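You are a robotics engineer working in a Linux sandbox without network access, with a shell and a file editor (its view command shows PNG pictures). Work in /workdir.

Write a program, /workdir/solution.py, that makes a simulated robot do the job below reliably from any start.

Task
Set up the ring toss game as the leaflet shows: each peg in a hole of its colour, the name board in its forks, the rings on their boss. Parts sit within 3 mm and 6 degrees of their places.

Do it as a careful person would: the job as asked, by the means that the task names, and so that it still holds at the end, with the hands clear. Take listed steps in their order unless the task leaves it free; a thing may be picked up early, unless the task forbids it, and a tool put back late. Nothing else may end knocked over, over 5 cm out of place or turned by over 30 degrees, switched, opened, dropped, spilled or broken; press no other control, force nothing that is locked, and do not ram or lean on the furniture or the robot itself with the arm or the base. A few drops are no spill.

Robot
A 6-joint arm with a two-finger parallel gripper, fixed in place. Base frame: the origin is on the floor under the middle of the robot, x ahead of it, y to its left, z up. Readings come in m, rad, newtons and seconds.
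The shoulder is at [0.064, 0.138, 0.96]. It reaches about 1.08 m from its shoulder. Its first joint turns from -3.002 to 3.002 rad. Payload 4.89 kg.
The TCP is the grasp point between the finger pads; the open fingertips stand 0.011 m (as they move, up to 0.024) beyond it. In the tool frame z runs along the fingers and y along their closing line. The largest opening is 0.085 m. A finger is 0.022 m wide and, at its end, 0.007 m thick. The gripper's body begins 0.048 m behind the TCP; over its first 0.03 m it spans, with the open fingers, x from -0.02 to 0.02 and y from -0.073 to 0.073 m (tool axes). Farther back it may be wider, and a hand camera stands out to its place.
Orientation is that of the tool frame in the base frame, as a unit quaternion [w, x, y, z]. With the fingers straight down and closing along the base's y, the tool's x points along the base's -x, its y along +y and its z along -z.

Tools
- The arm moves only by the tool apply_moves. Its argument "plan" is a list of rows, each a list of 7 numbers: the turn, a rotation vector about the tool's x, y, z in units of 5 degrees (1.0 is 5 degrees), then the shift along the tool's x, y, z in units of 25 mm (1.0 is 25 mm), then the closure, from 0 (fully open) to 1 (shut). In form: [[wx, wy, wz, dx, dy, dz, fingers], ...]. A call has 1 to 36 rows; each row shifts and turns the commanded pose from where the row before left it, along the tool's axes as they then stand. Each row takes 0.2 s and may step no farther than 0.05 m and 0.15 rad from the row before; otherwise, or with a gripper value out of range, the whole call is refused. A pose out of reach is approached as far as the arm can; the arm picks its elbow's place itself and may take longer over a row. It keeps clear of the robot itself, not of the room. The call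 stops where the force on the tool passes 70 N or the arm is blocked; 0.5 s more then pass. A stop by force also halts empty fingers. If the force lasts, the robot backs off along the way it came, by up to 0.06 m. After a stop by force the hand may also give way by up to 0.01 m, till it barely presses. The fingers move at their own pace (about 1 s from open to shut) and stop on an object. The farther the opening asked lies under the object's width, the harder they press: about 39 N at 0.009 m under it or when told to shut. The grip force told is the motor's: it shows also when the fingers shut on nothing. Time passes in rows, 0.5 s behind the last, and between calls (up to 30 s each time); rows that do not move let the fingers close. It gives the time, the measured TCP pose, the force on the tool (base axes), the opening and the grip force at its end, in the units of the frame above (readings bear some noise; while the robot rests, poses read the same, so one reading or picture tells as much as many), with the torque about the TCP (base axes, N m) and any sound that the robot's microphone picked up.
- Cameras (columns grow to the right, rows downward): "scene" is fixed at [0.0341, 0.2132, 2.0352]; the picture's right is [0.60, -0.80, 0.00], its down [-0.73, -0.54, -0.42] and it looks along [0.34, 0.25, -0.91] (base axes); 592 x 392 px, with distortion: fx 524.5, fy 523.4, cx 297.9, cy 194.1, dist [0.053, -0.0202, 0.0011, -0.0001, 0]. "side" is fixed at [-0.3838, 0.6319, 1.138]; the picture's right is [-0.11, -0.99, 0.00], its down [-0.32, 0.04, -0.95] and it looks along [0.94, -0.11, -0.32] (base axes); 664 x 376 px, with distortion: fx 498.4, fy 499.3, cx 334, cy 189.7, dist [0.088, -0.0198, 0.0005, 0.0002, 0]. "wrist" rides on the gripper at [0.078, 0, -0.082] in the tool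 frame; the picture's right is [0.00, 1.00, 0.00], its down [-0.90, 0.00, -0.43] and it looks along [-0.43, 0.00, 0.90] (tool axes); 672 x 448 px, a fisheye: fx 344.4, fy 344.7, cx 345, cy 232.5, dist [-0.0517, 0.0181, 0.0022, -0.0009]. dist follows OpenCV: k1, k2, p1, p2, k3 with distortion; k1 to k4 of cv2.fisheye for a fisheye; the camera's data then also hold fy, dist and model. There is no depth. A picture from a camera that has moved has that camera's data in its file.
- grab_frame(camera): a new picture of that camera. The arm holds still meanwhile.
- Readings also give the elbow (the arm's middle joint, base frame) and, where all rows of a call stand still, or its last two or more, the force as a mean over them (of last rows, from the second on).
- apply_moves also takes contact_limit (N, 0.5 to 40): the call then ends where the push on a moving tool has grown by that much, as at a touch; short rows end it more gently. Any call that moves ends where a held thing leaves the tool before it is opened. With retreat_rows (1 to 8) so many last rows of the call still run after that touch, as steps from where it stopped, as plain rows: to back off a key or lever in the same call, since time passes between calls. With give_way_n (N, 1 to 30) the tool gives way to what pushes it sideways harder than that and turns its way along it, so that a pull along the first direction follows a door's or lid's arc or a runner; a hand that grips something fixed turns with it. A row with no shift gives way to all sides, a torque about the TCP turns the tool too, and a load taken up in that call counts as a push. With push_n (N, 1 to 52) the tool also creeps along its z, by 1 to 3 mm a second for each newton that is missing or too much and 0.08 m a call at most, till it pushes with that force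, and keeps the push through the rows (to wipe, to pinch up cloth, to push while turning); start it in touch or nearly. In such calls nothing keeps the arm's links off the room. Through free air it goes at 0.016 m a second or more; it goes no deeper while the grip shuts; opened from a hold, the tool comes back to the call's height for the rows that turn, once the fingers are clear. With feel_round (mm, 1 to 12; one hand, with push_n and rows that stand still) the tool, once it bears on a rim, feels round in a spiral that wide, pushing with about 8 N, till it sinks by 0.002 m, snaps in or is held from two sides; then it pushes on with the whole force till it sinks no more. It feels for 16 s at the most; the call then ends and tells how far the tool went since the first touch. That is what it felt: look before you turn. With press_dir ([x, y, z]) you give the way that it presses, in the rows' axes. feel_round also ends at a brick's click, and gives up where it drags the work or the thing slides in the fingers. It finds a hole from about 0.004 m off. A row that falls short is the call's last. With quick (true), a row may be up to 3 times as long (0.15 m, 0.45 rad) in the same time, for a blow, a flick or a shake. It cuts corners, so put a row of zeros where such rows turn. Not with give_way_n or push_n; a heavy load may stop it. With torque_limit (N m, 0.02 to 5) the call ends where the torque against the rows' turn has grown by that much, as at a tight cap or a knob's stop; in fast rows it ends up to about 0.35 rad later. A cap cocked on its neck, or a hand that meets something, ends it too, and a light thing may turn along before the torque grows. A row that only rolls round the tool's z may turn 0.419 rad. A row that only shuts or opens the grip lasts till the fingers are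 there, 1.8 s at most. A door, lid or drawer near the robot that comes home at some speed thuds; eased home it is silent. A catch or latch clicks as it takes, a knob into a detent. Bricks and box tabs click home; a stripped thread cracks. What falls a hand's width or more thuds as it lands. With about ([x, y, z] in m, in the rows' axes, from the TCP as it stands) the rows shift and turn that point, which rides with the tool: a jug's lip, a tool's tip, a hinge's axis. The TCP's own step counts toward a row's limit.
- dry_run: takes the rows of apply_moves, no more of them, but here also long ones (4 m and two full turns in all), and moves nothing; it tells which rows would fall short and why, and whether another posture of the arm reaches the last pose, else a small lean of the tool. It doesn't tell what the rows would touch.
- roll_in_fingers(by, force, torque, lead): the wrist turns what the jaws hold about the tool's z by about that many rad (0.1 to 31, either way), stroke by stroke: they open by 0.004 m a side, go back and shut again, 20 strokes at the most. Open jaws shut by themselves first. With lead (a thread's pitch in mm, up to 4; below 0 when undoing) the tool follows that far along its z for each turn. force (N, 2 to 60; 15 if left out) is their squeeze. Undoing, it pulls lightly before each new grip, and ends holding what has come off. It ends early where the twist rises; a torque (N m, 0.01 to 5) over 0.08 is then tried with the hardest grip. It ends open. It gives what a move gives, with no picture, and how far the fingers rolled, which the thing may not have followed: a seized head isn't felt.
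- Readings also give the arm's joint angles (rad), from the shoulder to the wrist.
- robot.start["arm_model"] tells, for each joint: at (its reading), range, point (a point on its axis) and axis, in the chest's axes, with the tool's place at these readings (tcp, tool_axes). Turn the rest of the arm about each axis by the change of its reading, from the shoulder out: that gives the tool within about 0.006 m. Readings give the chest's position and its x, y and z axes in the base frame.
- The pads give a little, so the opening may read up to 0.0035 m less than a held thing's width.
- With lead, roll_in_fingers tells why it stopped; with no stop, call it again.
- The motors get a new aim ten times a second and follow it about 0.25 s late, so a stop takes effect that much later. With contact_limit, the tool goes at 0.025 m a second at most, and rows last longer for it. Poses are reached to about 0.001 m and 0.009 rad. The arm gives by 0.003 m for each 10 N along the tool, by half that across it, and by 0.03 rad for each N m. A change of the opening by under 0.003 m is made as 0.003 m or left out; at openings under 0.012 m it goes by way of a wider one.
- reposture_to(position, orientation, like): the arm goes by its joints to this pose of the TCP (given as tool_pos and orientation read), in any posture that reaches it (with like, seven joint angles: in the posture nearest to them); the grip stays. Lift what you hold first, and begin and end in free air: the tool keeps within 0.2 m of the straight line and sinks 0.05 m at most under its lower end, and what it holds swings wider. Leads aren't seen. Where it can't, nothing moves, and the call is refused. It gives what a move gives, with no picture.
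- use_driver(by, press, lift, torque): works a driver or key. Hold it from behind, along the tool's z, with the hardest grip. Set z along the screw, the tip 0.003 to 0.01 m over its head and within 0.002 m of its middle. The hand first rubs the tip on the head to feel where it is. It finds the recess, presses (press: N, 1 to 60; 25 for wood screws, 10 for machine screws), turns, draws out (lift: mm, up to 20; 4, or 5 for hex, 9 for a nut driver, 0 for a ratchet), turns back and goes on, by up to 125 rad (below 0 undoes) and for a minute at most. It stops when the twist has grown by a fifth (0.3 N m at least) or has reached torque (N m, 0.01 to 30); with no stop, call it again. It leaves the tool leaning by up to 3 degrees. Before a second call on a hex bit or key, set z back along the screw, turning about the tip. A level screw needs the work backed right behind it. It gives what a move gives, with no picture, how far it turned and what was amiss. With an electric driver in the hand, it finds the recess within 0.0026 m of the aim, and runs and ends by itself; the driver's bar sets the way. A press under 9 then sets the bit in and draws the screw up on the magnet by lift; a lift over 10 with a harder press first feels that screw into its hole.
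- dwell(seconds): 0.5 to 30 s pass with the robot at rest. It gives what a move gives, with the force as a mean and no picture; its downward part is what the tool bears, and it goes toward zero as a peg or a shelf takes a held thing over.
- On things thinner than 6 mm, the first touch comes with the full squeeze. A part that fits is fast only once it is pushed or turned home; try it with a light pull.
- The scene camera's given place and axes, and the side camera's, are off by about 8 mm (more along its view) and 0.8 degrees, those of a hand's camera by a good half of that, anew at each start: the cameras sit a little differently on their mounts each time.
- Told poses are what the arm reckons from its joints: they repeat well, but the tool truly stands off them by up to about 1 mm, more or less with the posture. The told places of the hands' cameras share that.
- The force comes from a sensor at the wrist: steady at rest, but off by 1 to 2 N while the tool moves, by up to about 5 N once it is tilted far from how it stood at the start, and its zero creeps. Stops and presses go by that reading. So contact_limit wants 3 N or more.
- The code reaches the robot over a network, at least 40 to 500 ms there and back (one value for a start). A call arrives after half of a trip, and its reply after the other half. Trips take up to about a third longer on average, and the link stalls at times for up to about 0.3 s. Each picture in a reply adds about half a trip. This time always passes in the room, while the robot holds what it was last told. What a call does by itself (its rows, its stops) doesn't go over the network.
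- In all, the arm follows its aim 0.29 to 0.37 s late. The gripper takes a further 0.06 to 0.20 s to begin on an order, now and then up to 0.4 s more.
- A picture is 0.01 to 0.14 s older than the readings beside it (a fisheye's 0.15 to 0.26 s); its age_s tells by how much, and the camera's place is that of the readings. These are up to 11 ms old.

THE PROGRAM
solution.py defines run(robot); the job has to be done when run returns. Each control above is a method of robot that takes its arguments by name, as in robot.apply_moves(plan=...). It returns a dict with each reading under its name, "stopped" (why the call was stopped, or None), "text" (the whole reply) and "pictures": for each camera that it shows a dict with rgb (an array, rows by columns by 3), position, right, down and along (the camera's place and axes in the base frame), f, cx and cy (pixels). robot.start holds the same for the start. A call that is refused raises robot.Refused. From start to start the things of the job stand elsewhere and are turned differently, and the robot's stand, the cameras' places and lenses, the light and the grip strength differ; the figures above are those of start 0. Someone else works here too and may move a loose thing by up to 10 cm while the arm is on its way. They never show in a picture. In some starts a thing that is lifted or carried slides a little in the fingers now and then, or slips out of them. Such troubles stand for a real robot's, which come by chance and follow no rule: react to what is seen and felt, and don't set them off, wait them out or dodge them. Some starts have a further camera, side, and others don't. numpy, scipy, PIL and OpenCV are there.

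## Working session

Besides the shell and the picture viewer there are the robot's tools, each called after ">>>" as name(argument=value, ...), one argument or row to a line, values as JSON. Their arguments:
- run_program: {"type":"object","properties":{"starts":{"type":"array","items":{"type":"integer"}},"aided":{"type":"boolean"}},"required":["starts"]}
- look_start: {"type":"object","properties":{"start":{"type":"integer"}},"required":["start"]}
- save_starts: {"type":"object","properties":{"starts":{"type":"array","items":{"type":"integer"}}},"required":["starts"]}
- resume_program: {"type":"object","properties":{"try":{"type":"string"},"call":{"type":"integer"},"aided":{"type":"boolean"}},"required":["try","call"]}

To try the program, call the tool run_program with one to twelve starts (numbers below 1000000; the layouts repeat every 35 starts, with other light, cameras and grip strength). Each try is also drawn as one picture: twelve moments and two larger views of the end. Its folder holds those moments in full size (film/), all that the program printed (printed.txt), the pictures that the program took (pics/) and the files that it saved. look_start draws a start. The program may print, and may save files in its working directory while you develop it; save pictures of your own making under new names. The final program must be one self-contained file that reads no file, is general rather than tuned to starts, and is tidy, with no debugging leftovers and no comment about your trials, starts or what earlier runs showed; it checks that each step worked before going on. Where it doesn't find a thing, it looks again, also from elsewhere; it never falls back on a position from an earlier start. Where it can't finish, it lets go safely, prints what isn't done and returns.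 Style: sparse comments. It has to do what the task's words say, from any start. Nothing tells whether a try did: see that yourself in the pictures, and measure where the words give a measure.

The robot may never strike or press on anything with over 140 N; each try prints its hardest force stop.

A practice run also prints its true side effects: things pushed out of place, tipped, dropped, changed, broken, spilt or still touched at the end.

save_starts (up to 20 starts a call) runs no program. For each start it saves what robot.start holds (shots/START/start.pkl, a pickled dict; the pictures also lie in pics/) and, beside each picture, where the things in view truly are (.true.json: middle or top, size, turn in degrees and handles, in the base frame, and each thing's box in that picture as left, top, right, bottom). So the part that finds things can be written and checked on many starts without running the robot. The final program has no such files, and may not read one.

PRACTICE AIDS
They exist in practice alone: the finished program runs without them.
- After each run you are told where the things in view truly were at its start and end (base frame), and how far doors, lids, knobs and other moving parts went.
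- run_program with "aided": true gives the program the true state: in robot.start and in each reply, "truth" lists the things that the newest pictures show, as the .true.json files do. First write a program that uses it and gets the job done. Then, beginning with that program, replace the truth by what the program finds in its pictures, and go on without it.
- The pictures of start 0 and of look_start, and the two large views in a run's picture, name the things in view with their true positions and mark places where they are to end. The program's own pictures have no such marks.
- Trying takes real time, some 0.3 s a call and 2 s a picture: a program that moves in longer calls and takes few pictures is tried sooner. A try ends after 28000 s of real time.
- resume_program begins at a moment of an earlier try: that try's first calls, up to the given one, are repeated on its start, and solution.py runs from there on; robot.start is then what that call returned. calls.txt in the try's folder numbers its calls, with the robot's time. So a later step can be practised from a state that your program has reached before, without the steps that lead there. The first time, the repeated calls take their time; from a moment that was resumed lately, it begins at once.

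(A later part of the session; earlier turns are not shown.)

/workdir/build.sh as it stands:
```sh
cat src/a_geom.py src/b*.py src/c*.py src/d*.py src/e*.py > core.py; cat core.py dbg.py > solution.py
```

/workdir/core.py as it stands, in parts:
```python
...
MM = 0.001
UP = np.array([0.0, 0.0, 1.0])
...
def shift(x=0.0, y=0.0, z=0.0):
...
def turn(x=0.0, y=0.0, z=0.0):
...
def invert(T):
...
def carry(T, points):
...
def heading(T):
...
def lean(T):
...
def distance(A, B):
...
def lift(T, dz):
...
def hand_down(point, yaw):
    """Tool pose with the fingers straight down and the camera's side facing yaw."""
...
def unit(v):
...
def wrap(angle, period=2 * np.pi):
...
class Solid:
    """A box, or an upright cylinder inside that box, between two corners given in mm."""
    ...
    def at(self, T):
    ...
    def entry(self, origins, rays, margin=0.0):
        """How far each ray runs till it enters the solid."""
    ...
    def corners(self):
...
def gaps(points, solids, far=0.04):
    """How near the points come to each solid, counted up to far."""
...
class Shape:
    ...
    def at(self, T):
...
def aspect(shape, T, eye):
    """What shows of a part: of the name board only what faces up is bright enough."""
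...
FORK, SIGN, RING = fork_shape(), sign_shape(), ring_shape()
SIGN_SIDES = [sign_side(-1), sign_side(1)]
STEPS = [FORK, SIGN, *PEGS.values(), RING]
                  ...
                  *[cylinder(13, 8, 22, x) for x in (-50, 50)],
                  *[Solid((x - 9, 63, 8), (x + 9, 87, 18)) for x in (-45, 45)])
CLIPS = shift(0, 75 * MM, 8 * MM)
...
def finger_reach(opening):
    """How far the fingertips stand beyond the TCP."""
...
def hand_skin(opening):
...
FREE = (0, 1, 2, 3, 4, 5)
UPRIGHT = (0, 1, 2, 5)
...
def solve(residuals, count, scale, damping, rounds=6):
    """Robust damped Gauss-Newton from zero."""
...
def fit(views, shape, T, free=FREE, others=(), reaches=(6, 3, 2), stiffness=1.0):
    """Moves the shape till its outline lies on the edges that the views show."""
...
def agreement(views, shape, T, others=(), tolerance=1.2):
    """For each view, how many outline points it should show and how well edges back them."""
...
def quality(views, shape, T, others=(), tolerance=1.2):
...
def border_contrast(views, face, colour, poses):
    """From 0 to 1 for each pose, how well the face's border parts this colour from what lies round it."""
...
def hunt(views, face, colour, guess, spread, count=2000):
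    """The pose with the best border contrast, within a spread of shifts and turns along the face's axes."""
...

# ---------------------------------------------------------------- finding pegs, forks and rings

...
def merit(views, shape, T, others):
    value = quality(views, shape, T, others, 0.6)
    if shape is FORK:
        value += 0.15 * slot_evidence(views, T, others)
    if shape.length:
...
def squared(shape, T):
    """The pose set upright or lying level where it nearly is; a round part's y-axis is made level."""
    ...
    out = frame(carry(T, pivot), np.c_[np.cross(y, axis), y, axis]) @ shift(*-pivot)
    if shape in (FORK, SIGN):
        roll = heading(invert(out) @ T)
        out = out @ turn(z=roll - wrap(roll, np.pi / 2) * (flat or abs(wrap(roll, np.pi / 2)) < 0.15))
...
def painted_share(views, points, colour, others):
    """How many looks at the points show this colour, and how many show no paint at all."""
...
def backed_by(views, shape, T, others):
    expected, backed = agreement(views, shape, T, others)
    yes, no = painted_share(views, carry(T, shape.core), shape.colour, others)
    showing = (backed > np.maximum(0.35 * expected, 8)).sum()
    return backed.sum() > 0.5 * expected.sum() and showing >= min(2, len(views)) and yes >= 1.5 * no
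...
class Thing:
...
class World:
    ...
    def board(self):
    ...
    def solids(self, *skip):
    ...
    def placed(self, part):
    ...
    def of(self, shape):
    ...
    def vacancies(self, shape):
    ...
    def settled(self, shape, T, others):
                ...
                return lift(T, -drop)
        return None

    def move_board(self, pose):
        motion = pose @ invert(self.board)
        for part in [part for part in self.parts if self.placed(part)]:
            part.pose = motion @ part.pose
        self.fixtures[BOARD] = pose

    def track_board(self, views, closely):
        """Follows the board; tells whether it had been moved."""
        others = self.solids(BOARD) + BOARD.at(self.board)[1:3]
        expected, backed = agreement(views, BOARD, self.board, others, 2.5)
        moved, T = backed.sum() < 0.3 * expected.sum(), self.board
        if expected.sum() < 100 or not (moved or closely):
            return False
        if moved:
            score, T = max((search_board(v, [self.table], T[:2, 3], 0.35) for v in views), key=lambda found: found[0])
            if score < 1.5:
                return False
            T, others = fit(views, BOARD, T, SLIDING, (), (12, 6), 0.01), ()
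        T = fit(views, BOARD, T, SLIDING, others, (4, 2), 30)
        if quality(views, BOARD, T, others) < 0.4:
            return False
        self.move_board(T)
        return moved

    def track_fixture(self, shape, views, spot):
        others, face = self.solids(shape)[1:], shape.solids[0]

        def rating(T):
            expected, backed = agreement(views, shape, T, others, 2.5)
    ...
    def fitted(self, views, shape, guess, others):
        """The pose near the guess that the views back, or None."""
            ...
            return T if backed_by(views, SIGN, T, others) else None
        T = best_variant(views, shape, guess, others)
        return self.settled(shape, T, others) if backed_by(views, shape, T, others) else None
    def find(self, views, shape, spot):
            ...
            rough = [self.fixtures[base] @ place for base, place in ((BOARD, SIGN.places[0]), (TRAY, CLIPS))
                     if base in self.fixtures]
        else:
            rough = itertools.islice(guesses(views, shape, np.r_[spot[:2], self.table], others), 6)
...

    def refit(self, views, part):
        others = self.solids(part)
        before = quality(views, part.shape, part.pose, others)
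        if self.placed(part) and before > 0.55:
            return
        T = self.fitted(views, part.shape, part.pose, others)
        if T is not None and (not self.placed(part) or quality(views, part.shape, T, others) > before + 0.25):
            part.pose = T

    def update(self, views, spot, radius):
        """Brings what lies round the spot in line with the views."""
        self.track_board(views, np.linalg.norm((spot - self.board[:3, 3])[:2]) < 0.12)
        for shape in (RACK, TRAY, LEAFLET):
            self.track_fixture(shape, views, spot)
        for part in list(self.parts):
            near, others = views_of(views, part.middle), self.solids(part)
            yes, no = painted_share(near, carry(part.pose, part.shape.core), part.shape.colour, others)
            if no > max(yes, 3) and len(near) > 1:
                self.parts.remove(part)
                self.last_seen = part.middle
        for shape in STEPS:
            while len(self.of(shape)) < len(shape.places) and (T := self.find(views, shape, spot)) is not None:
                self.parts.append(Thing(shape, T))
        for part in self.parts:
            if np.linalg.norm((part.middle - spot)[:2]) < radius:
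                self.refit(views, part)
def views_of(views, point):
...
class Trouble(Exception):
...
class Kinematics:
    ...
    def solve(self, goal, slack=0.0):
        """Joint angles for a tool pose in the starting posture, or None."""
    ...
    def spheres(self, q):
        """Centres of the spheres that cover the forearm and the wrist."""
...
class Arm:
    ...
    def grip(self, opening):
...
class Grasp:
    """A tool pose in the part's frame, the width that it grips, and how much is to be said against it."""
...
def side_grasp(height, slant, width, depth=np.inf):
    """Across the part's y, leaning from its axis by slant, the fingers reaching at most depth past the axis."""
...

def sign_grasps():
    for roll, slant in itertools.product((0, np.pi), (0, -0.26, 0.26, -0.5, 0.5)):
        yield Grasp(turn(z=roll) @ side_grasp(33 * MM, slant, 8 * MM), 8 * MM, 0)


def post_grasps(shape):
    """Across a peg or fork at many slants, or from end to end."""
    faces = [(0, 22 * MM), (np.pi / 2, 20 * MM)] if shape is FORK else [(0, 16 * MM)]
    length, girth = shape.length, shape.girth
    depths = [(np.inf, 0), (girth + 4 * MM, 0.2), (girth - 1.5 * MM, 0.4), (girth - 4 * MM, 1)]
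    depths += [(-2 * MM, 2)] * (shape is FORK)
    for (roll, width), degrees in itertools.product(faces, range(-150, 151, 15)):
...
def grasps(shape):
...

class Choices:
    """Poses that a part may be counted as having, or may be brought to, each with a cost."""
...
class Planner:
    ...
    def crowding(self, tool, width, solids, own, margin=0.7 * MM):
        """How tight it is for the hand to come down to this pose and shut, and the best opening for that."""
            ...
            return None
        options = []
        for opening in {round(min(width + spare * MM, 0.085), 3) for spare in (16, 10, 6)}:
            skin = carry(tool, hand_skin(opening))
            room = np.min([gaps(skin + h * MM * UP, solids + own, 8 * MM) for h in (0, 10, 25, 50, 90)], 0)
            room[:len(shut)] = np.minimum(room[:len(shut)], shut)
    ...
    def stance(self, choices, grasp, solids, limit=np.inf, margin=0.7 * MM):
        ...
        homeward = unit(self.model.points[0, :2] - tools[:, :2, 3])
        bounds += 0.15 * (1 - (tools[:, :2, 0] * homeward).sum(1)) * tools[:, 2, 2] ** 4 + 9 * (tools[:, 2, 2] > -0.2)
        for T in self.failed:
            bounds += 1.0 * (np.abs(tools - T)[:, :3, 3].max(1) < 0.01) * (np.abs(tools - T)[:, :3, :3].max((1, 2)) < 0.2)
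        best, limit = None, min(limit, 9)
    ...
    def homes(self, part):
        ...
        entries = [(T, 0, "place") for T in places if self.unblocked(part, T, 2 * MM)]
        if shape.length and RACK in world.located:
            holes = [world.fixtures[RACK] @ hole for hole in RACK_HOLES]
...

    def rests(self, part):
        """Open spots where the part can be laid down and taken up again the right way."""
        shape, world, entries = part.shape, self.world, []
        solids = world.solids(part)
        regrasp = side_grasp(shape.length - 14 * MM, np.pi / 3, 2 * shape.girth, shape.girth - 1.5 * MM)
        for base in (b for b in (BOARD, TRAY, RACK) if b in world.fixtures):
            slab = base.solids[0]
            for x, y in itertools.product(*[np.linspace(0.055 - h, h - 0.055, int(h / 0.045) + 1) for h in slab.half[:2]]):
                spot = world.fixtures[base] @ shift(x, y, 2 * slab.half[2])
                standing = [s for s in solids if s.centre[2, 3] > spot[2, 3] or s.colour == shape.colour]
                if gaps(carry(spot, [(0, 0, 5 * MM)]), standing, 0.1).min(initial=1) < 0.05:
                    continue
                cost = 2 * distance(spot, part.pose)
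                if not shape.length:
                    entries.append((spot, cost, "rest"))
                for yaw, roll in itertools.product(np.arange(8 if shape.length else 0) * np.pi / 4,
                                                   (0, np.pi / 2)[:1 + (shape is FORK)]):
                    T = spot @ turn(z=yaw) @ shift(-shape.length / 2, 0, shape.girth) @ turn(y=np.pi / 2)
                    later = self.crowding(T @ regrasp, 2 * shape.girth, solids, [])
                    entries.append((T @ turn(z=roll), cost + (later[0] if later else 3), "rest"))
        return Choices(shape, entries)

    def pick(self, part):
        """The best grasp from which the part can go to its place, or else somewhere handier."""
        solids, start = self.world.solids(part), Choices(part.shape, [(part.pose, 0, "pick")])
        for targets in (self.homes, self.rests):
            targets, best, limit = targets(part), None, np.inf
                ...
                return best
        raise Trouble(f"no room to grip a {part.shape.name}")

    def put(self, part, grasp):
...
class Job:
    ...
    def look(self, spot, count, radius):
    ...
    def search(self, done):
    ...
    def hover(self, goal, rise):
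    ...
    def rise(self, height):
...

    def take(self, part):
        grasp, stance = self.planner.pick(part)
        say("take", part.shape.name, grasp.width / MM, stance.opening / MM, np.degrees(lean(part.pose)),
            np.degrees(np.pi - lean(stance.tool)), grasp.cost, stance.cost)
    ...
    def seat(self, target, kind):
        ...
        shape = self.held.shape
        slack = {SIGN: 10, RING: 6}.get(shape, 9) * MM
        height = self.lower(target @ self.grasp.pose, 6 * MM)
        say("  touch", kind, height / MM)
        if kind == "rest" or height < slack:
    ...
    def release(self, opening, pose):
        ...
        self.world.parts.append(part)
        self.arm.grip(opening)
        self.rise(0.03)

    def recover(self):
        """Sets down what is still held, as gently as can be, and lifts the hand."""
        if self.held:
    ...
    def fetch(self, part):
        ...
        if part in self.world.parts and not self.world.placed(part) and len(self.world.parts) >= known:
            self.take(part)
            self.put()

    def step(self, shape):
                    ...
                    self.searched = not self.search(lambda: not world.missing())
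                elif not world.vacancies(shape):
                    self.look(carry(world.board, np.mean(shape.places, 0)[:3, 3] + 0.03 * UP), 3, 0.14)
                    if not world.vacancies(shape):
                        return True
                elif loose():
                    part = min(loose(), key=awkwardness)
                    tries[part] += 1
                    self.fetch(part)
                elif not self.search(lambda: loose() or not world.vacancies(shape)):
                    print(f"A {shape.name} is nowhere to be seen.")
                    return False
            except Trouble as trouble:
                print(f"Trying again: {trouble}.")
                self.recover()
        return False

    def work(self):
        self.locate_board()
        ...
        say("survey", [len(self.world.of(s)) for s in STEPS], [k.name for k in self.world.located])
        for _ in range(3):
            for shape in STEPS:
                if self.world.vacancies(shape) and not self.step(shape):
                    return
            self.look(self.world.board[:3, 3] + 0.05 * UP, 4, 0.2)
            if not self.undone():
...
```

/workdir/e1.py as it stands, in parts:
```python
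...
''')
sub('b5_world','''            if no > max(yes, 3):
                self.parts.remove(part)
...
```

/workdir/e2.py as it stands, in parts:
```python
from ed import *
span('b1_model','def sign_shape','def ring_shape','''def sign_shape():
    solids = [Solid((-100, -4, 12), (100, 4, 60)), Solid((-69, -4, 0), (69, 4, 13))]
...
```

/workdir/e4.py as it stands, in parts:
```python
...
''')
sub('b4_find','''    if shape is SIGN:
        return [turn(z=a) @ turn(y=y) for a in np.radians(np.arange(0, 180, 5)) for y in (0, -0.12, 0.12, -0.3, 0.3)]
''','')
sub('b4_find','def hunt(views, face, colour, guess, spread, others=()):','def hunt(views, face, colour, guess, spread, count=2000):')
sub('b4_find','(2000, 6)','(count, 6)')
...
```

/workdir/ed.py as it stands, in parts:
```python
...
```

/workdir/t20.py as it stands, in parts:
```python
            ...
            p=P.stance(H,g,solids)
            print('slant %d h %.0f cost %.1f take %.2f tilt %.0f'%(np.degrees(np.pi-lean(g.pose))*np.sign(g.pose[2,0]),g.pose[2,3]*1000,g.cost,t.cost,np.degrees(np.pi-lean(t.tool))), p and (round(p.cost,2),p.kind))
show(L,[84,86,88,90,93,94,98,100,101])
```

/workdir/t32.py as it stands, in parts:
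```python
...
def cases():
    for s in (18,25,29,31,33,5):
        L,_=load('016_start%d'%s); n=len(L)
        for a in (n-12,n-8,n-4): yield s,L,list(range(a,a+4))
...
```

```bash
cd /workdir && export OMP_NUM_THREADS=1 && cat > e5.py <<'E'
from ed import *
sub('b4_find','''# ---------------------------------------------------------------- finding pegs''','''def best_sign(views, guess, others):
    """The name board's pose near the guess, whether it stands, hangs askew or has toppled."""
    level = shift(*carry(guess, (0, 0, 0.03))[:2], others[0].corners()[:, 2].max()) @ turn(z=wrap(heading(guess)))
    side = SIGN_SIDES[0].face
    standing = hunt(views, SIGN.face, "white", lift(level, 0.03), (0.1, 0.06, 0.035, 0, 0.4, 0.2), 8000)
    lying = hunt(views, side, "white", lift(level, 0.02) @ invert(side.centre), (0.1, 0.07, 0.02, 0.8, 0.2, 0.4), 8000)
    ways = []
    for T in (guess, standing, lying, lying @ side.centre @ turn(z=np.pi) @ invert(side.centre)):
        T = fit(views, SIGN, T, FREE, others, (8, 5, 3, 2))
        ways.append(fit(views, SIGN, squared(SIGN, T), UPRIGHT, others, (3, 2)) if lean(T) < 0.09 else T)

    def rating(T):
        face = aspect(SIGN, T, T[:3, 3] + UP).face
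        return quality(views, SIGN, T, others) + border_contrast(views, face, "white", T[None])[0]

    return max(ways, key=rating)


# ---------------------------------------------------------------- finding pegs''')
sub('b4_find','''    if shape in (FORK, SIGN):
        roll''','''    if shape is FORK:
        roll''')
sub('b4_find','''    yes, no = painted_share(views, carry(T, shape.core), shape.colour, others)
    showing''','''    yes, no = painted_share(views, carry(T, aspect(shape, T, T[:3, 3] + UP).core), shape.colour, others)
    showing''')
span('b5_world','''        if shape is SIGN:
            T = hunt''','''        T = best_variant''','''        if shape is SIGN:
            T = best_sign(views, guess, others)
            return T if backed_by(views, SIGN, T, others) else None
''')
sub('b5_world','''                     if base in self.fixtures]
''','''                     if base in self.fixtures] + [shift(*spot) @ turn(z=heading(self.board))]
''')
E
python e5.py && sh build.sh && cat > t36.py <<'E'
from t32 import *
def allcases():
    if sys.argv[1]=='drop': yield from cases(); return
    for d in sorted(glob.glob('runs/01[234]*'))[int(sys.argv[1])::2]:
        L,s=load(d[5:]); k=[i for i,e in enumerate(L) if e['held'] and e['held'][0]=='name board']
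        yield s,L,[11,12,13,14]
        if k: 
            yield s,L,[k[0]-3,k[0]-2]; yield s,L,[k[-1]+1,k[-1]+2,k[-1]+3]; yield s,L,list(range(len(L)-4,len(L)))
for s,L,idx in allcases():
    t=truth(L,idx)
    if len(t)<2: continue
    x=t[-1]; c=np.array(x['centre']); w=world(L[min(idx[-1]+1,len(L)-1)]); w.parts=[p for p in w.parts if p.shape is not SIGN]
    V=[view(L[i]) for i in idx]; oth=w.solids(); t0=time.time()
    if len(views_of(V,c))<2: continue
    g=shift(*c[:2]+(0.03,-0.01),w.table+0.03)@turn(z=heading(w.board)+0.05)
    V=views_of(V,c); T=best_sign(V,g,oth); ex,b=agreement(V,SIGN,T,oth)
    print(s,idx[0],len(V),'true t%d y%d'%(x['tilt'],x['yaw']),'| %s y%.1f t%.1f'%(((carry(invert(w.board),carry(T,(0,0,.03)))-carry(invert(w.board),c))*1000).round(1),np.degrees(wrap(heading(T),np.pi)),np.degrees(lean(T))),backed_by(V,SIGN,T,oth),'%.2f'%(b.sum()/ex.sum()),'%.2f'%border_contrast(V,aspect(SIGN,T,T[:3,3]+UP).face,'white',T[None])[0],'%.1fs'%(time.time()-t0),flush=True)
E
python t36.py drop > o1.txt & python t36.py 0 > o2.txt; wait; cat o1.txt; echo; cat o2.txt
```

```text
18 35 4 true t119 y-46 | [-0.3  0.6 -0.4] y-46.4 t118.9 True 0.83 0.44 1.8s
18 39 3 true t119 y-46 | [-0.1  0.2  0.2] y-46.4 t119.0 True 0.91 0.43 1.5s
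25 35 4 true t0 y-42 | [-0.6  0.1 -0.2] y-42.2 t0.0 True 0.94 0.64 1.8s
25 39 4 true t0 y-42 | [-0.8  0.  -0.1] y-42.2 t0.0 True 0.95 0.61 1.9s
29 37 4 true t21 y-43 | [ 0.2 -0.6  0.3] y-43.2 t20.8 True 0.96 0.51 1.9s
29 41 3 true t21 y-43 | [-0.2 -0.4  0.1] y-43.2 t20.7 True 0.98 0.50 1.4s
31 37 4 true t109 y-46 | [-0.2 -0.2  0. ] y-46.2 t108.7 True 0.90 0.55 1.8s
31 41 4 true t109 y-46 | [-0.4  0.4 -0.4] y-46.3 t105.8 True 0.79 0.53 1.8s
31 45 3 true t109 y-46 | [-0.6  1.  -1.7] y-46.2 t101.7 True 0.88 0.51 1.5s
33 35 4 true t0 y-45 | [0.2 0.3 0.4] y-45.3 t0.0 True 0.98 0.66 1.8s
33 39 4 true t0 y-45 | [ 0.5  1.  60.5] y-45.3 t178.7 True 0.96 0.65 1.9s
33 43 3 true t0 y-45 | [ 0.5  0.4 -0. ] y-45.3 t0.0 True 0.97 0.63 1.4s
5 35 4 true t120 y-46 | [ 0.9 -0.9 -0.1] y-45.7 t119.3 True 0.86 0.51 1.9s
5 43 3 true t120 y-46 | [-0.2 -2.4 -3.3] y-46.2 t111.7 True 0.75 0.56 1.5s
21 37 3 true t0 y-44 | [0.5 0.4 0.2] y-44.0 t0.0 True 0.94 0.59 1.4s
21 40 2 true t0 y-44 | [-0.1 -0.   0.4] y-43.9 t0.0 True 0.94 0.66 1.0s
21 48 3 true t21 y-44 | [ 1.2 -0.  -0.3] y-44.2 t21.3 True 0.95 0.55 1.3s

0 11 4 true t0 y-45 | [ 0.8 -0.  -0.2] y-45.3 t0.0 True 0.96 0.62 1.7s
0 28 2 true t0 y-45 | [ 0.9 -0.  -1.2] y-45.3 t0.0 True 0.98 0.66 1.0s
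0 33 3 true t0 y-48 | [ 1.   0.2 -1.1] y-48.7 t0.0 True 0.97 0.65 1.4s
0 123 4 true t0 y-48 | [ 1.7  0.5 -0.3] y-48.7 t0.0 True 0.99 0.61 1.6s
13 11 4 true t0 y-45 | [ 0.3  0.7 -1.1] y-45.0 t0.0 True 0.94 0.65 1.7s
20 11 4 true t0 y-45 | [ 1.   3.6 -0.1] y-45.6 t7.0 True 0.97 0.66 1.8s
20 45 2 true t0 y-45 | [ 0.9 -0.1 -0.6] y-45.5 t0.0 True 0.99 0.66 1.1s
20 50 3 true t0 y-48 | [ 0.4  0.1 -1.4] y-47.8 t0.0 True 0.98 0.62 1.4s
20 147 2 true t0 y-48 | [ 0.3  0.  -0.3] y-47.7 t0.0 True 0.96 0.50 1.0s
27 11 4 true t0 y-45 | [0.2 0.2 0.7] y-45.0 t0.0 True 0.97 0.66 1.7s
27 38 2 true t0 y-45 | [0.3 0.1 0.2] y-45.1 t0.0 True 0.99 0.66 1.1s
27 43 3 true t0 y-44 | [-0.1  0.2  0.3] y-44.2 t0.0 True 0.95 0.64 1.4s
27 128 4 true t0 y-44 | [-0.1  0.4  0.2] y-44.2 t0.0 True 0.97 0.63 1.7s
4 11 4 true t0 y-45 | [-0.3  0.5 -1.3] y-45.1 t0.0 True 0.95 0.66 1.7s
10 11 4 true t0 y-45 | [0.2 0.7 1. ] y-45.2 t0.0 True 0.97 0.61 1.8s
10 28 2 true t0 y-45 | [-0.2  1.   0.2] y-45.2 t0.0 True 0.97 0.66 1.1s
10 33 3 true t0 y-49 | [-0.2  0.6  0.7] y-49.0 t0.0 True 0.98 0.65 1.4s
10 112 4 true t0 y-49 | [ 0.2  1.2 -0. ] y-49.0 t0.0 True 0.98 0.61 1.6s
14 11 4 true t0 y-45 | [ 0.7 -0.4 -1.2] y-45.1 t0.0 True 0.96 0.64 1.7s
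14 28 2 true t0 y-45 | [ 0.6 -0.3 -1.9] y-45.1 t0.0 True 0.97 0.64 1.1s
14 33 3 true t0 y-45 | [-0.   0.1 -0.8] y-45.3 t0.0 True 0.98 0.62 1.3s
14 117 4 true t0 y-45 | [ 0.3  0.4 -0.3] y-45.3 t0.0 True 0.98 0.60 1.7s
20 11 4 true t0 y-45 | [ 1.2  3.5 -0.3] y-45.6 t6.7 True 0.98 0.66 1.8s
20 35 2 true t0 y-45 | [ 0.9 -0.6 -2.2] y-45.6 t0.0 True 0.98 0.65 1.1s
20 40 3 true t0 y-48 | [ 0.2 -0.2 -1. ] y-47.8 t0.0 True 0.98 0.62 1.3s
20 121 4 true t0 y-48 | [ 0.6 -0.3  0.1] y-47.8 t0.0 True 0.98 0.59 1.6s
4 11 4 true t0 y-45 | [-0.3  0.5 -1. ] y-45.0 t0.0 True 0.98 0.64 1.6s
4 28 2 true t0 y-45 | [-0.7  0.4 -1.7] y-45.1 t0.0 True 0.95 0.63 1.1s
4 33 3 true t0 y-45 | [-1.5 -0.1 -0.8] y-44.8 t0.0 True 0.94 0.63 1.5s
4 117 4 true t0 y-45 | [-1.3 -0.  -0.7] y-44.9 t0.0 True 0.97 0.60 1.8s
```

```bash
cd /workdir && export OMP_NUM_THREADS=1 && cat > e6.py <<'E'
from ed import *
span('b4_find','def best_sign','''    def rating(T):
        face''','''def best_sign(views, guess, table, others):
    """The name board's pose near the guess, whether it stands, hangs askew or has toppled."""
    level = shift(*carry(guess, (0, 0, 0.03))[:2], table) @ turn(z=heading(guess))
    side, top = SIGN_SIDES[0].face, SIGN.core[0]
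    standing = hunt(views, SIGN.face, "white", lift(level, 0.03), (0.1, 0.06, 0.035, 0, 0.4, 0.2), 8000)
    lying = hunt(views, side, "white", lift(level, 0.02) @ invert(side.centre), (0.1, 0.07, 0.02, 0.8, 0.2, 0.4), 8000)
    ways = []
    for T in (guess, standing, lying, lying @ side.centre @ turn(z=np.pi) @ invert(side.centre)):
        T = fit(views, SIGN, T, FREE, others, (8, 5, 3, 2))
        if abs(T[2, 2]) > 0.7:
            pitch = -np.arcsin(T[2, 0]) * (abs(T[2, 0]) > 0.04)
            T = shift(*carry(T, top)) @ turn(z=heading(T)) @ turn(y=pitch) @ shift(*-top)
            T = fit(views, SIGN, T, UPRIGHT, others, (3, 2))
        ways.append(T)

''')
sub('b5_world','best_sign(views, guess, others)','best_sign(views, guess, self.table, others)')
span('b5_world','    def refit','    def update','''    def refit(self, views, part):
        others = self.solids(part)
        expected, backed = (values.sum() for values in agreement(views, part.shape, part.pose, others))
        before = backed / (expected + 10)
        if self.placed(part) and before > 0.55:
            return
        T = self.fitted(views, part.shape, part.pose, others)
        if T is None:
            if expected > 200 and before < 0.2:
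                self.forget(part)
        elif not self.placed(part) or quality(views, part.shape, T, others) > before + 0.25:
            part.pose = T

    def forget(self, part):
        self.parts.remove(part)
        self.last_seen = part.middle

''')
span('b5_world','''            near, others = views_of(views, part.middle)''','''        for shape in STEPS:
            while''','''            near, core = views_of(views, part.middle), aspect(part.shape, part.pose, part.middle + UP).core
            yes, no = painted_share(near, carry(part.pose, core), part.shape.colour, self.solids(part))
            if no > max(yes, 3) and len(near) > 1:
                self.forget(part)
''')
sub('b5_world','''        for part in self.parts:
            if np.linalg.norm((part.middle - spot)[:2]) < radius:''','''        for part in list(self.parts):
            if np.linalg.norm((part.middle - spot)[:2]) < radius:''')
sub('b1_model','''*[Solid((x - 9, 63, 8), (x + 9, 87, 18)) for x in (-45, 45)])''','''*[Solid((x - 9, y, 8), (x + 9, y + 7, 18)) for x in (-45, 45) for y in (63, 80)])''')

# planning
span('d_plan','def sign_grasps','def post_grasps','''def sign_grasps():
    """By its faces or, where it lies on one, across its top and bottom edges."""
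    for roll, slant, (x, z, cost) in itertools.product((0, np.pi), (0, -0.26, 0.26, -0.5, 0.5),
                                                       ((0, 33, 0), (-35, 40, 0.5), (35, 40, 0.5))):
        yield Grasp(shift(x * MM) @ turn(z=roll) @ side_grasp(z * MM, slant, 8 * MM), 8 * MM, cost)
    for roll, x, depth in itertools.product((0, np.pi), (0, -20, 20, -40, 40), (9, 6.5, 4.5, 3.5, 2.5)):
        pose = shift(x * MM, (depth - 4) * MM, 30 * MM) @ turn(x=-np.pi / 2) @ turn(z=roll)
        yield Grasp(pose @ shift(z=-finger_reach(0.06)), 0.06, abs(x) / 80 + 10 / depth)


''')
sub('d_plan','''class Choices:''','''def sideways(tools):
    """Whether one finger is under the other, so that the hand has to leave level."""
    return np.abs(tools[..., 2, 1]) > 0.98


class Choices:''')
sub('d_plan','''        options = []
        for opening in {''','''        options, way = [], -tool[:3, 2] if sideways(tool) else UP
        for opening in {''')
sub('d_plan','skin + h * MM * UP','skin + h * MM * way')
sub('d_plan','''* tools[:, 2, 2] ** 4 + 9 * (tools[:, 2, 2] > -0.2)
''','''* tools[:, 2, 2] ** 4
        bounds += 9 * ((tools[:, 2, 2] > -0.2) & ~sideways(tools))
''')
sub('d_plan','''        if shape.length and RACK in world.located:''','''        if shape is SIGN:
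            entries += [(lift(T, 19 * MM), 2, "slots") for T, _, _ in entries]
        if shape.length and RACK in world.located:''')
span('d_plan','    def rests','    def pick','''    def rests(self, part):
        """Open spots where the part can be laid down and taken up again the right way."""
        shape, world, entries = part.shape, self.world, []
        solids, ways = world.solids(part), [np.eye(4)]
        regrasp = side_grasp(shape.length - 14 * MM, np.pi / 3, 2 * shape.girth, shape.girth - 1.5 * MM)
        if shape is SIGN:
            ways.append(shift(0, -0.03, shape.girth) @ turn(x=-np.pi / 2))
        elif shape.length:
            ways = [turn(z=a) @ shift(-shape.length / 2, 0, shape.girth) @ turn(y=np.pi / 2)
                    for a in np.arange(8) * np.pi / 4]
        for base in (b for b in (BOARD, TRAY, RACK) if b in world.fixtures):
            half = base.solids[0].half
            for x, y in itertools.product(*[np.linspace(0.055 - h, h - 0.055, int(h / 0.045) + 1) for h in half[:2]]):
                spot = world.fixtures[base] @ shift(x, y, 2 * half[2])
                standing = [s for s in solids if s.centre[2, 3] > spot[2, 3] or s.colour == shape.colour]
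                if gaps(carry(spot, [(0, 0, 5 * MM)]), standing, 0.1).min(initial=1) < 0.05:
                    continue
                for T in (spot @ way for way in ways):
                    cost = 2 * distance(spot, part.pose)
                    if shape.length:
                        cost += (self.crowding(T @ regrasp, 2 * shape.girth, solids, []) or [3])[0]
                    if gaps(carry(T, shape.skin), standing).min(initial=1) > 4 * MM:
                        entries += [(T @ turn(z=a), cost, "rest") for a in (0, np.pi / 2)[:1 + (shape is FORK)]]
        return Choices(shape, entries)

''')
sub('d_plan','''        raise Trouble(f"no room to grip a {part.shape.name}")
''','''        return None

    def drag(self, part):
        """Where the shut fingertips can press on a lying part, and the shift that takes it farthest into the open."""
        solids, shape = self.world.solids(part), part.shape
        skin, options = carry(part.pose, shape.skin), []
        standing = [s for s in solids if s.corners()[:, 2].max() > skin[:, 2].min() + 3 * MM]
        tight = min(gaps(skin, standing).min(), 2 * MM) - 0.7 * MM

        def ground(point):
            return min(solid.entry(point, -UP[None])[0] for solid in solids)

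        points = carry(part.pose, aspect(shape, part.pose, part.middle + UP).core)[:5]
        for angle in np.arange(16) * np.pi / 8:
            way = (part.pose[:3, 0 if shape is SIGN else 2] * (1, 1, 0) + 1e-6) @ turn(z=angle)[:3, :3]
            for length in np.arange(4, 125, 4) * MM:
                move = length * unit(way)
                room = gaps(skin + move, standing, 0.02)
                if room.min() < tight or abs(ground(points[0] + move) - ground(points[0])) > 12 * MM:
                    break
                if length > 0.01:
                    options.append((((1 - room / 0.02) ** 2).sum() + 2 * length, move))
        for _, move in sorted(options, key=lambda option: option[0])[:25]:
            for point, yaw in itertools.product(points, np.arange(8) * np.pi / 4):
                top = skin[np.linalg.norm((skin - point)[:, :2], axis=1) < 9 * MM, 2].max()
                tool = hand_down((*point[:2], top + finger_reach(0)), yaw + heading(self.world.board))
                if all(self.crowding(shift(*move * t) @ tool, 0, solids, [], 1.5 * MM) for t in np.linspace(0, 1, 6)):
                    return tool, move
        raise Trouble(f"there is no room to grip a {shape.name}")
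''')

# job
sub('e_job','''    def take(self, part):
        grasp, stance = self.planner.pick(part)
''','''    def drag(self, part):
        tool, move = self.planner.drag(part)
        say("drag", part.shape.name, move / MM)
        self.hover(tool, 0.03)
        self.arm.grip(0)
        self.confirm(part)
        height = self.lower(tool, 5 * MM)
        say("  pressed", height / MM, self.arm.reading["wrist_force"])
        if abs(height) < 4.5 * MM:
            self.move([lift(self.arm.aim, -MM)])
            self.move([shift(*move) @ self.arm.aim], 0.004, contact_limit=12)
            say("  dragged", self.arm.reading["wrist_force"])
            part.pose = shift(*(self.arm.pose - tool)[:2, 3]) @ part.pose
        self.rise(0.03)

    def take(self, part, grasp, stance):
''')
sub('e_job','''            self.take(part)
            self.put()
''','''            if plan := self.planner.pick(part):
                self.take(part, *plan)
                self.put()
            else:
                self.drag(part)
''')
sub('e_job','''        slack = {SIGN: 10, RING: 6}.get(shape, 9) * MM
        height = self.lower(target @ self.grasp.pose, 6 * MM)
''','''        slack, past = (3 * MM, 0) if kind == "slots" else ({SIGN: 10, RING: 6}.get(shape, 9) * MM, 6 * MM)
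        height = self.lower(target @ self.grasp.pose, past)
''')
sub('e_job','''        self.arm.grip(opening)
        self.rise(0.03)
''','''        self.arm.grip(opening)
        if sideways(self.arm.aim):
            self.move([self.arm.aim @ shift(z=-0.03)], 0.003, contact_limit=8)
        self.rise(0.03)
''')
span('e_job','''        for _ in range(3):
            for shape in STEPS:''','''            self.look(self.world.board''','''        for _ in range(3):
            for shape in STEPS:
                if self.world.vacancies(shape) and not (shape is SIGN and self.world.vacancies(FORK)):
                    self.step(shape)
''')
span('e_job','''                    if not world.vacancies(shape):
                        return True''','''    def work''','''                    if not world.vacancies(shape):
                        return
                elif loose():
                    part = min(loose(), key=awkwardness)
                    tries[part] += 1
                    self.fetch(part)
                elif not self.search(lambda: loose() or not world.vacancies(shape)):
                    print(f"A {shape.name} is nowhere to be seen.")
                    return
            except Trouble as trouble:
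                print(f"Trying again: {trouble}.")
                self.recover()

''')
E
python e6.py && sh build.sh && sed -i 's/best_sign(V,g,oth)/best_sign(V,g,w.table,oth)/' t36.py && cat > t37.py <<'E'
from t32 import *
for s in (18,25,29,31,33,5,21,17):
    L,_=load('016_start%d'%s); idx=list(range(len(L)-12,len(L)-8)) if s not in(21,17) else [48,49,50]
    P=planner(L[idx[0]],s); w=P.world; t0=time.time()
    if s!=17:
        w.parts=[p for p in w.parts if p.shape is not SIGN]; V=[view(L[i]) for i in idx]
        c=np.array(truth(L,idx)[0]['centre']); T=w.find(V,SIGN,c+(0.03,0,0)); part=Thing(SIGN,T); w.parts.append(part)
    else: part=[p for p in w.of(FORK) if not w.placed(p)][0]
    r=P.pick(part); print(s,bf(w,part.pose),end=' ')
    if r:
        g,st=r; put=P.put(part,g); print('grasp',g.pose[:3,3].round(4),g.width,'open',st.opening,'cost %.1f'%st.cost,'put',put.kind,put.opening,'%.1f'%put.cost,bf(w,put.tool),'%.0fs'%(time.time()-t0))
    else:
        try:
            tool,m=P.drag(part); print('drag',bf(w,tool),(m@w.board[:3,:3]).round(3),'%.0fs'%(time.time()-t0)); part.pose=shift(*m)@part.pose; print('   then',P.pick(part) is not None)
        except Trouble as e: print(e)
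E
python t36.py 1 > o1.txt & python t37.py; wait; cut -c1-90 o1.txt
```

```text
18 xyz [205.4 112.6  37.1] axis [ 0.03  0.88 -0.48] grasp [ 0.04   -0.0182  0.03  ] 0.06 open 0.076 cost 0.7 put rest 0.076 0.6 xyz [145.   26.7  46.2] axis [ 0.  0. -1.] 4s
25 xyz [214.8 107.2  23.7] axis [0. 0. 1.] grasp [0.    0.    0.038] 0.008 open 0.024 cost 0.2 put place 0.024 0.1 xyz [-35. 112.  86.] axis [ 0. -0. -1.] 3s
29 xyz [  4.1 111.9  47.7] axis [-0.35 -0.    0.94] grasp [0.0013 0.     0.0378] 0.008 open 0.024 cost 0.1 put place 0.024 0.2 xyz [-33.7 112.   85.8] axis [-0.26 -0.   -0.97] 2s
31 xyz [259.7 138.9  30.6] axis [ 0.03 -0.95 -0.32] grasp [ 0.04   -0.0192  0.03  ] 0.06 open 0.076 cost 0.7 put rest 0.076 0.6 xyz [145.   26.7  47.2] axis [ 0.  0. -1.] 4s
33 xyz [295.1 133.7   7.5] axis [0. 0. 1.] grasp [0.    0.    0.038] 0.008 open 0.024 cost 0.2 put place 0.024 0.1 xyz [-35. 112.  86.] axis [ 0. -0. -1.] 2s
5 xyz [207.3 119.6  26.7] axis [-0.02  0.93 -0.37] grasp [ 0.04   -0.0192  0.03  ] 0.06 open 0.076 cost 0.8 put rest 0.076 0.5 xyz [145.   26.7  47.2] axis [ 0.  0. -1.] 5s
21 xyz [  6.9 113.   48.4] axis [-0.36  0.    0.93] grasp [0.0013 0.     0.0378] 0.008 open 0.024 cost 0.1 put place 0.024 0.2 xyz [-33.7 112.   85.8] axis [-0.26 -0.   -0.97] 2s
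17 xyz [276.4  95.3  18. ] axis [-1.    0.07  0.  ] there is no room to grip a fork
1 11 4 true t0 y-45 | [0.4 0.2 0.8] y-45.1 t0.0 True 0.96 0.66 2.0s
1 28 2 true t0 y-45 | [0.4 0.6 0.3] y-45.1 t0.0 True 0.95 0.63 1.2s
1 33 3 true t0 y-43 | [-0.5  0.3  0.8] y-43.6 t0.0 True 0.92 0.65 1.4s
1 130 4 true t0 y-43 | [-0.2  0.2  0.7] y-43.5 t0.0 True 0.92 0.63 1.7s
15 11 4 true t0 y-45 | [-0.1 -1.   0.1] y-45.1 t0.0 True 0.97 0.64 1.7s
15 28 2 true t0 y-45 | [-0.2 -0.7 -0.4] y-45.1 t0.0 True 0.97 0.63 1.2s
15 33 3 true t0 y-44 | [ 0.4 -0.2  0. ] y-44.6 t0.0 True 0.95 0.64 1.5s
15 114 4 true t0 y-44 | [ 0.4  0.1 -0.2] y-44.6 t0.0 True 0.95 0.61 1.8s
22 11 4 true t0 y-45 | [ 0.  -0.5 -0.8] y-45.2 t0.0 True 0.94 0.62 1.9s
22 28 2 true t0 y-45 | [ 0.2 -0.5 -1.1] y-45.2 t0.0 True 0.98 0.67 1.2s
22 33 3 true t0 y-46 | [ 0.3  0.1 -1.4] y-46.1 t0.0 True 0.97 0.65 1.5s
22 117 4 true t0 y-46 | [ 0.5 -0.5  0.6] y-46.1 t0.0 True 0.98 0.57 1.8s
34 11 4 true t0 y-45 | [ 0.6 -0.6 -0.6] y-44.8 t0.0 True 0.98 0.62 1.9s
34 45 2 true t0 y-45 | [ 0.7 -0.3 -1.6] y-44.8 t0.0 True 0.97 0.64 1.2s
34 50 3 true t0 y-47 | [ 0.6 -0.8 -0.2] y-47.2 t0.0 True 0.95 0.61 1.6s
34 150 4 true t0 y-47 | [ 0.  -0.7 -0.5] y-47.2 t0.0 True 0.98 0.62 1.8s
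9 11 4 true t0 y-45 | [0.  0.3 0.1] y-44.8 t0.0 True 0.96 0.67 1.8s
9 28 2 true t0 y-45 | [ 0.1 -0.   0.6] y-44.9 t0.0 True 0.96 0.64 1.1s
9 33 3 true t0 y-44 | [-0.3  0.3  0.3] y-43.6 t0.0 True 0.93 0.64 1.4s
9 127 4 true t0 y-44 | [-0.4  0.4  0.4] y-43.7 t0.0 True 0.95 0.60 1.7s
13 11 4 true t0 y-45 | [ 0.4  0.7 -1. ] y-45.0 t0.0 True 0.93 0.65 1.7s
13 28 2 true t0 y-45 | [ 0.6  0.2 -1.4] y-45.0 t0.0 True 0.98 0.66 1.1s
13 33 3 true t0 y-46 | [-0.3  0.4 -1.1] y-46.3 t0.0 True 0.98 0.64 1.4s
13 122 4 true t0 y-46 | [-0.3  0.3 -1. ] y-46.3 t0.0 True 0.99 0.59 1.6s
2 11 4 true t0 y-45 | [ 0.5  0.1 -0.7] y-44.8 t0.0 True 0.97 0.65 1.7s
2 28 2 true t0 y-45 | [ 0.6 -0.1 -1.1] y-44.8 t0.0 True 0.97 0.63 1.1s
2 33 3 true t0 y-38 | [ 0.   0.3 -1.1] y-37.6 t0.0 True 0.94 0.64 1.4s
2 126 4 true t0 y-38 | [-0.5  0.1 -0.5] y-37.5 t0.0 True 0.96 0.62 1.7s
3 11 4 true t0 y-45 | [-1.4  0.1 -0. ] y-44.7 t0.0 True 0.96 0.65 1.7s
3 28 2 true t0 y-45 | [-0.5 -0.4  0.4] y-44.8 t0.0 True 0.98 0.66 1.0s
3 33 3 true t0 y-47 | [-0.7 -0.  -1.1] y-47.1 t0.0 True 0.98 0.65 1.3s
3 161 4 true t0 y-47 | [-1.1 -0.3  0.3] y-47.0 t0.0 True 0.96 0.63 1.7s
8 11 4 true t0 y-45 | [-0.7  0.1 -1.6] y-45.1 t0.0 True 0.92 0.64 1.7s
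8 28 2 true t0 y-45 | [-1.2 -0.2 -1.5] y-45.1 t0.0 True 0.98 0.66 1.1s
8 33 3 true t0 y-48 | [-1.  -0.3 -1.1] y-47.6 t0.0 True 0.95 0.63 1.4s
8 117 4 true t0 y-48 | [-0.8 -0.2 -1.4] y-47.6 t0.0 True 0.97 0.63 1.7s
```

```bash
cd /workdir && export OMP_NUM_THREADS=1 && cat > t38.py <<'E'
from t32 import *
for s in (18,31,5):
    L,_=load('016_start%d'%s); P=planner(L[-1],s); w=P.world
    T=lift(w.board@SIGN.places[0],0.019); sol=w.solids(*w.of(SIGN))
    for g in [g for g in grasps(SIGN) if g.width>0.05 and abs(g.pose[0,3])<0.01][2::5]:
        tool=T@g.pose; q=P.model.solve(tool,3); gs=gaps(carry(tool,hand_skin(0.06)),sol)
        print(s,bf(w,tool),'shut %.1f'%(gs.min()*1000),gs.argmin(),'q',q if q is None else q.round(2),P.model.solve(tool) is not None,P.model.solve(lift(tool,.09)) is not None, q is not None and gaps(P.model.spheres(q),sol,0.1).min().round(3), P.crowding(tool,0.06,sol,SIGN.at(T)))
        for o in (0.066,0.07): print('   ',[round(gaps(carry(tool,hand_skin(o))-tool[:3,2]*h*MM,sol+SIGN.at(T)).min()*1000,1) for h in (0,10,25,50,90)])
print(P.model.range.round(2))
L,_=load('016_start17'); P=planner(L[50],17); w=P.world; part=[p for p in w.of(FORK) if not w.placed(p)][0]
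sol=w.solids(part); skin=carry(part.pose,FORK.skin); g=gaps(skin,sol); print([(carry(invert(w.board),s.centre[:3,3]).round(3),round(x*1000,1)) for s,x in zip(sol,g) if x<0.02])
for c in carry(part.pose,FORK.core):
  print([round(gaps(carry(hand_down((*c[:2],w.table+0.028+finger_reach(0)),a+heading(w.board)),hand_skin(0.006)),sol).min()*1000,1) for a in np.arange(8)*np.pi/4])
E
python t38.py
```

```text
18 xyz [-35.   93.8  97. ] axis [-0.  1.  0.] shut 3.5 26 q [ 0.95  1.24  1.66  4.47  1.71 -1.57] True True -0.003 None
    [np.float64(3.0), np.float64(3.5), np.float64(3.5), np.float64(3.5), np.float64(3.5)]
    [np.float64(3.5), np.float64(3.5), np.float64(3.5), np.float64(3.5), np.float64(3.5)]
18 xyz [-35.   93.8  97. ] axis [-0.  1.  0.] shut 3.5 26 q [0.95 1.24 1.66 4.47 1.71 1.57] True True -0.003 None
    [np.float64(3.0), np.float64(3.5), np.float64(3.5), np.float64(3.5), np.float64(3.5)]
    [np.float64(3.5), np.float64(3.5), np.float64(3.5), np.float64(3.5), np.float64(3.5)]
31 xyz [-35.   93.8  97. ] axis [0. 1. 0.] shut 3.5 26 q [ 0.98  1.27  1.51  4.35  1.82 -1.57] True True -0.003 None
    [np.float64(3.0), np.float64(3.5), np.float64(3.5), np.float64(3.5), np.float64(3.5)]
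    [np.float64(3.5), np.float64(3.5), np.float64(3.5), np.float64(3.5), np.float64(3.5)]
31 xyz [-35.   93.8  97. ] axis [0. 1. 0.] shut 3.5 26 q [0.98 1.27 1.51 4.35 1.82 1.57] True True -0.003 None
    [np.float64(3.0), np.float64(3.5), np.float64(3.5), np.float64(3.5), np.float64(3.5)]
    [np.float64(3.5), np.float64(3.5), np.float64(3.5), np.float64(3.5), np.float64(3.5)]
5 xyz [-35.   93.8  97. ] axis [0. 1. 0.] shut 3.5 26 q [ 1.09  1.23  1.69  4.5   1.91 -1.57] True True -0.003 None
    [np.float64(3.0), np.float64(3.5), np.float64(3.5), np.float64(3.5), np.float64(3.5)]
    [np.float64(3.5), np.float64(3.5), np.float64(3.5), np.float64(3.5), np.float64(3.5)]
5 xyz [-35.   93.8  97. ] axis [0. 1. 0.] shut 3.5 26 q [1.09 1.23 1.69 4.5  1.91 1.57] True True -0.003 None
    [np.float64(3.0), np.float64(3.5), np.float64(3.5), np.float64(3.5), np.float64(3.5)]
    [np.float64(3.5), np.float64(3.5), np.float64(3.5), np.float64(3.5), np.float64(3.5)]
[[-2.97  2.97]
 [-1.66  1.95]
 [ 0.03  2.86]
 [-1.15  4.76]
 [-2.97  2.97]
 [-3.05  3.05]]
[(array([ 0.  ,  0.1 , -0.03]), np.float64(11.5)), (array([0.32 , 0.115, 0.043]), np.float64(1.1)), (array([0.32 , 0.115, 0.014]), np.float64(3.5)), (array([0.319, 0.034, 0.004]), np.float64(3.5)), (array([0.273, 0.102, 0.013]), np.float64(-0.0)), (array([0.273, 0.119, 0.013]), np.float64(8.3))]
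[np.float64(-1.3), np.float64(-3.3), np.float64(-1.7), np.float64(-3.3), np.float64(-1.3), np.float64(-3.3), np.float64(-1.7), np.float64(-3.3)]
[np.float64(-1.7), np.float64(-3.3), np.float64(-1.7), np.float64(-3.3), np.float64(-1.7), np.float64(-3.3), np.float64(-1.7), np.float64(-3.3)]
[np.float64(-1.7), np.float64(-4.0), np.float64(-1.7), np.float64(-4.0), np.float64(-1.7), np.float64(-4.0), np.float64(-1.7), np.float64(-4.0)]
[np.float64(-2.0), np.float64(-2.7), np.float64(-1.7), np.float64(-2.7), np.float64(-2.0), np.float64(-2.7), np.float64(-1.7), np.float64(-2.7)]
[np.float64(-2.6), np.float64(-1.7), np.float64(-1.7), np.float64(-2.2), np.float64(-2.6), np.float64(-1.7), np.float64(-1.7), np.float64(-2.2)]
```

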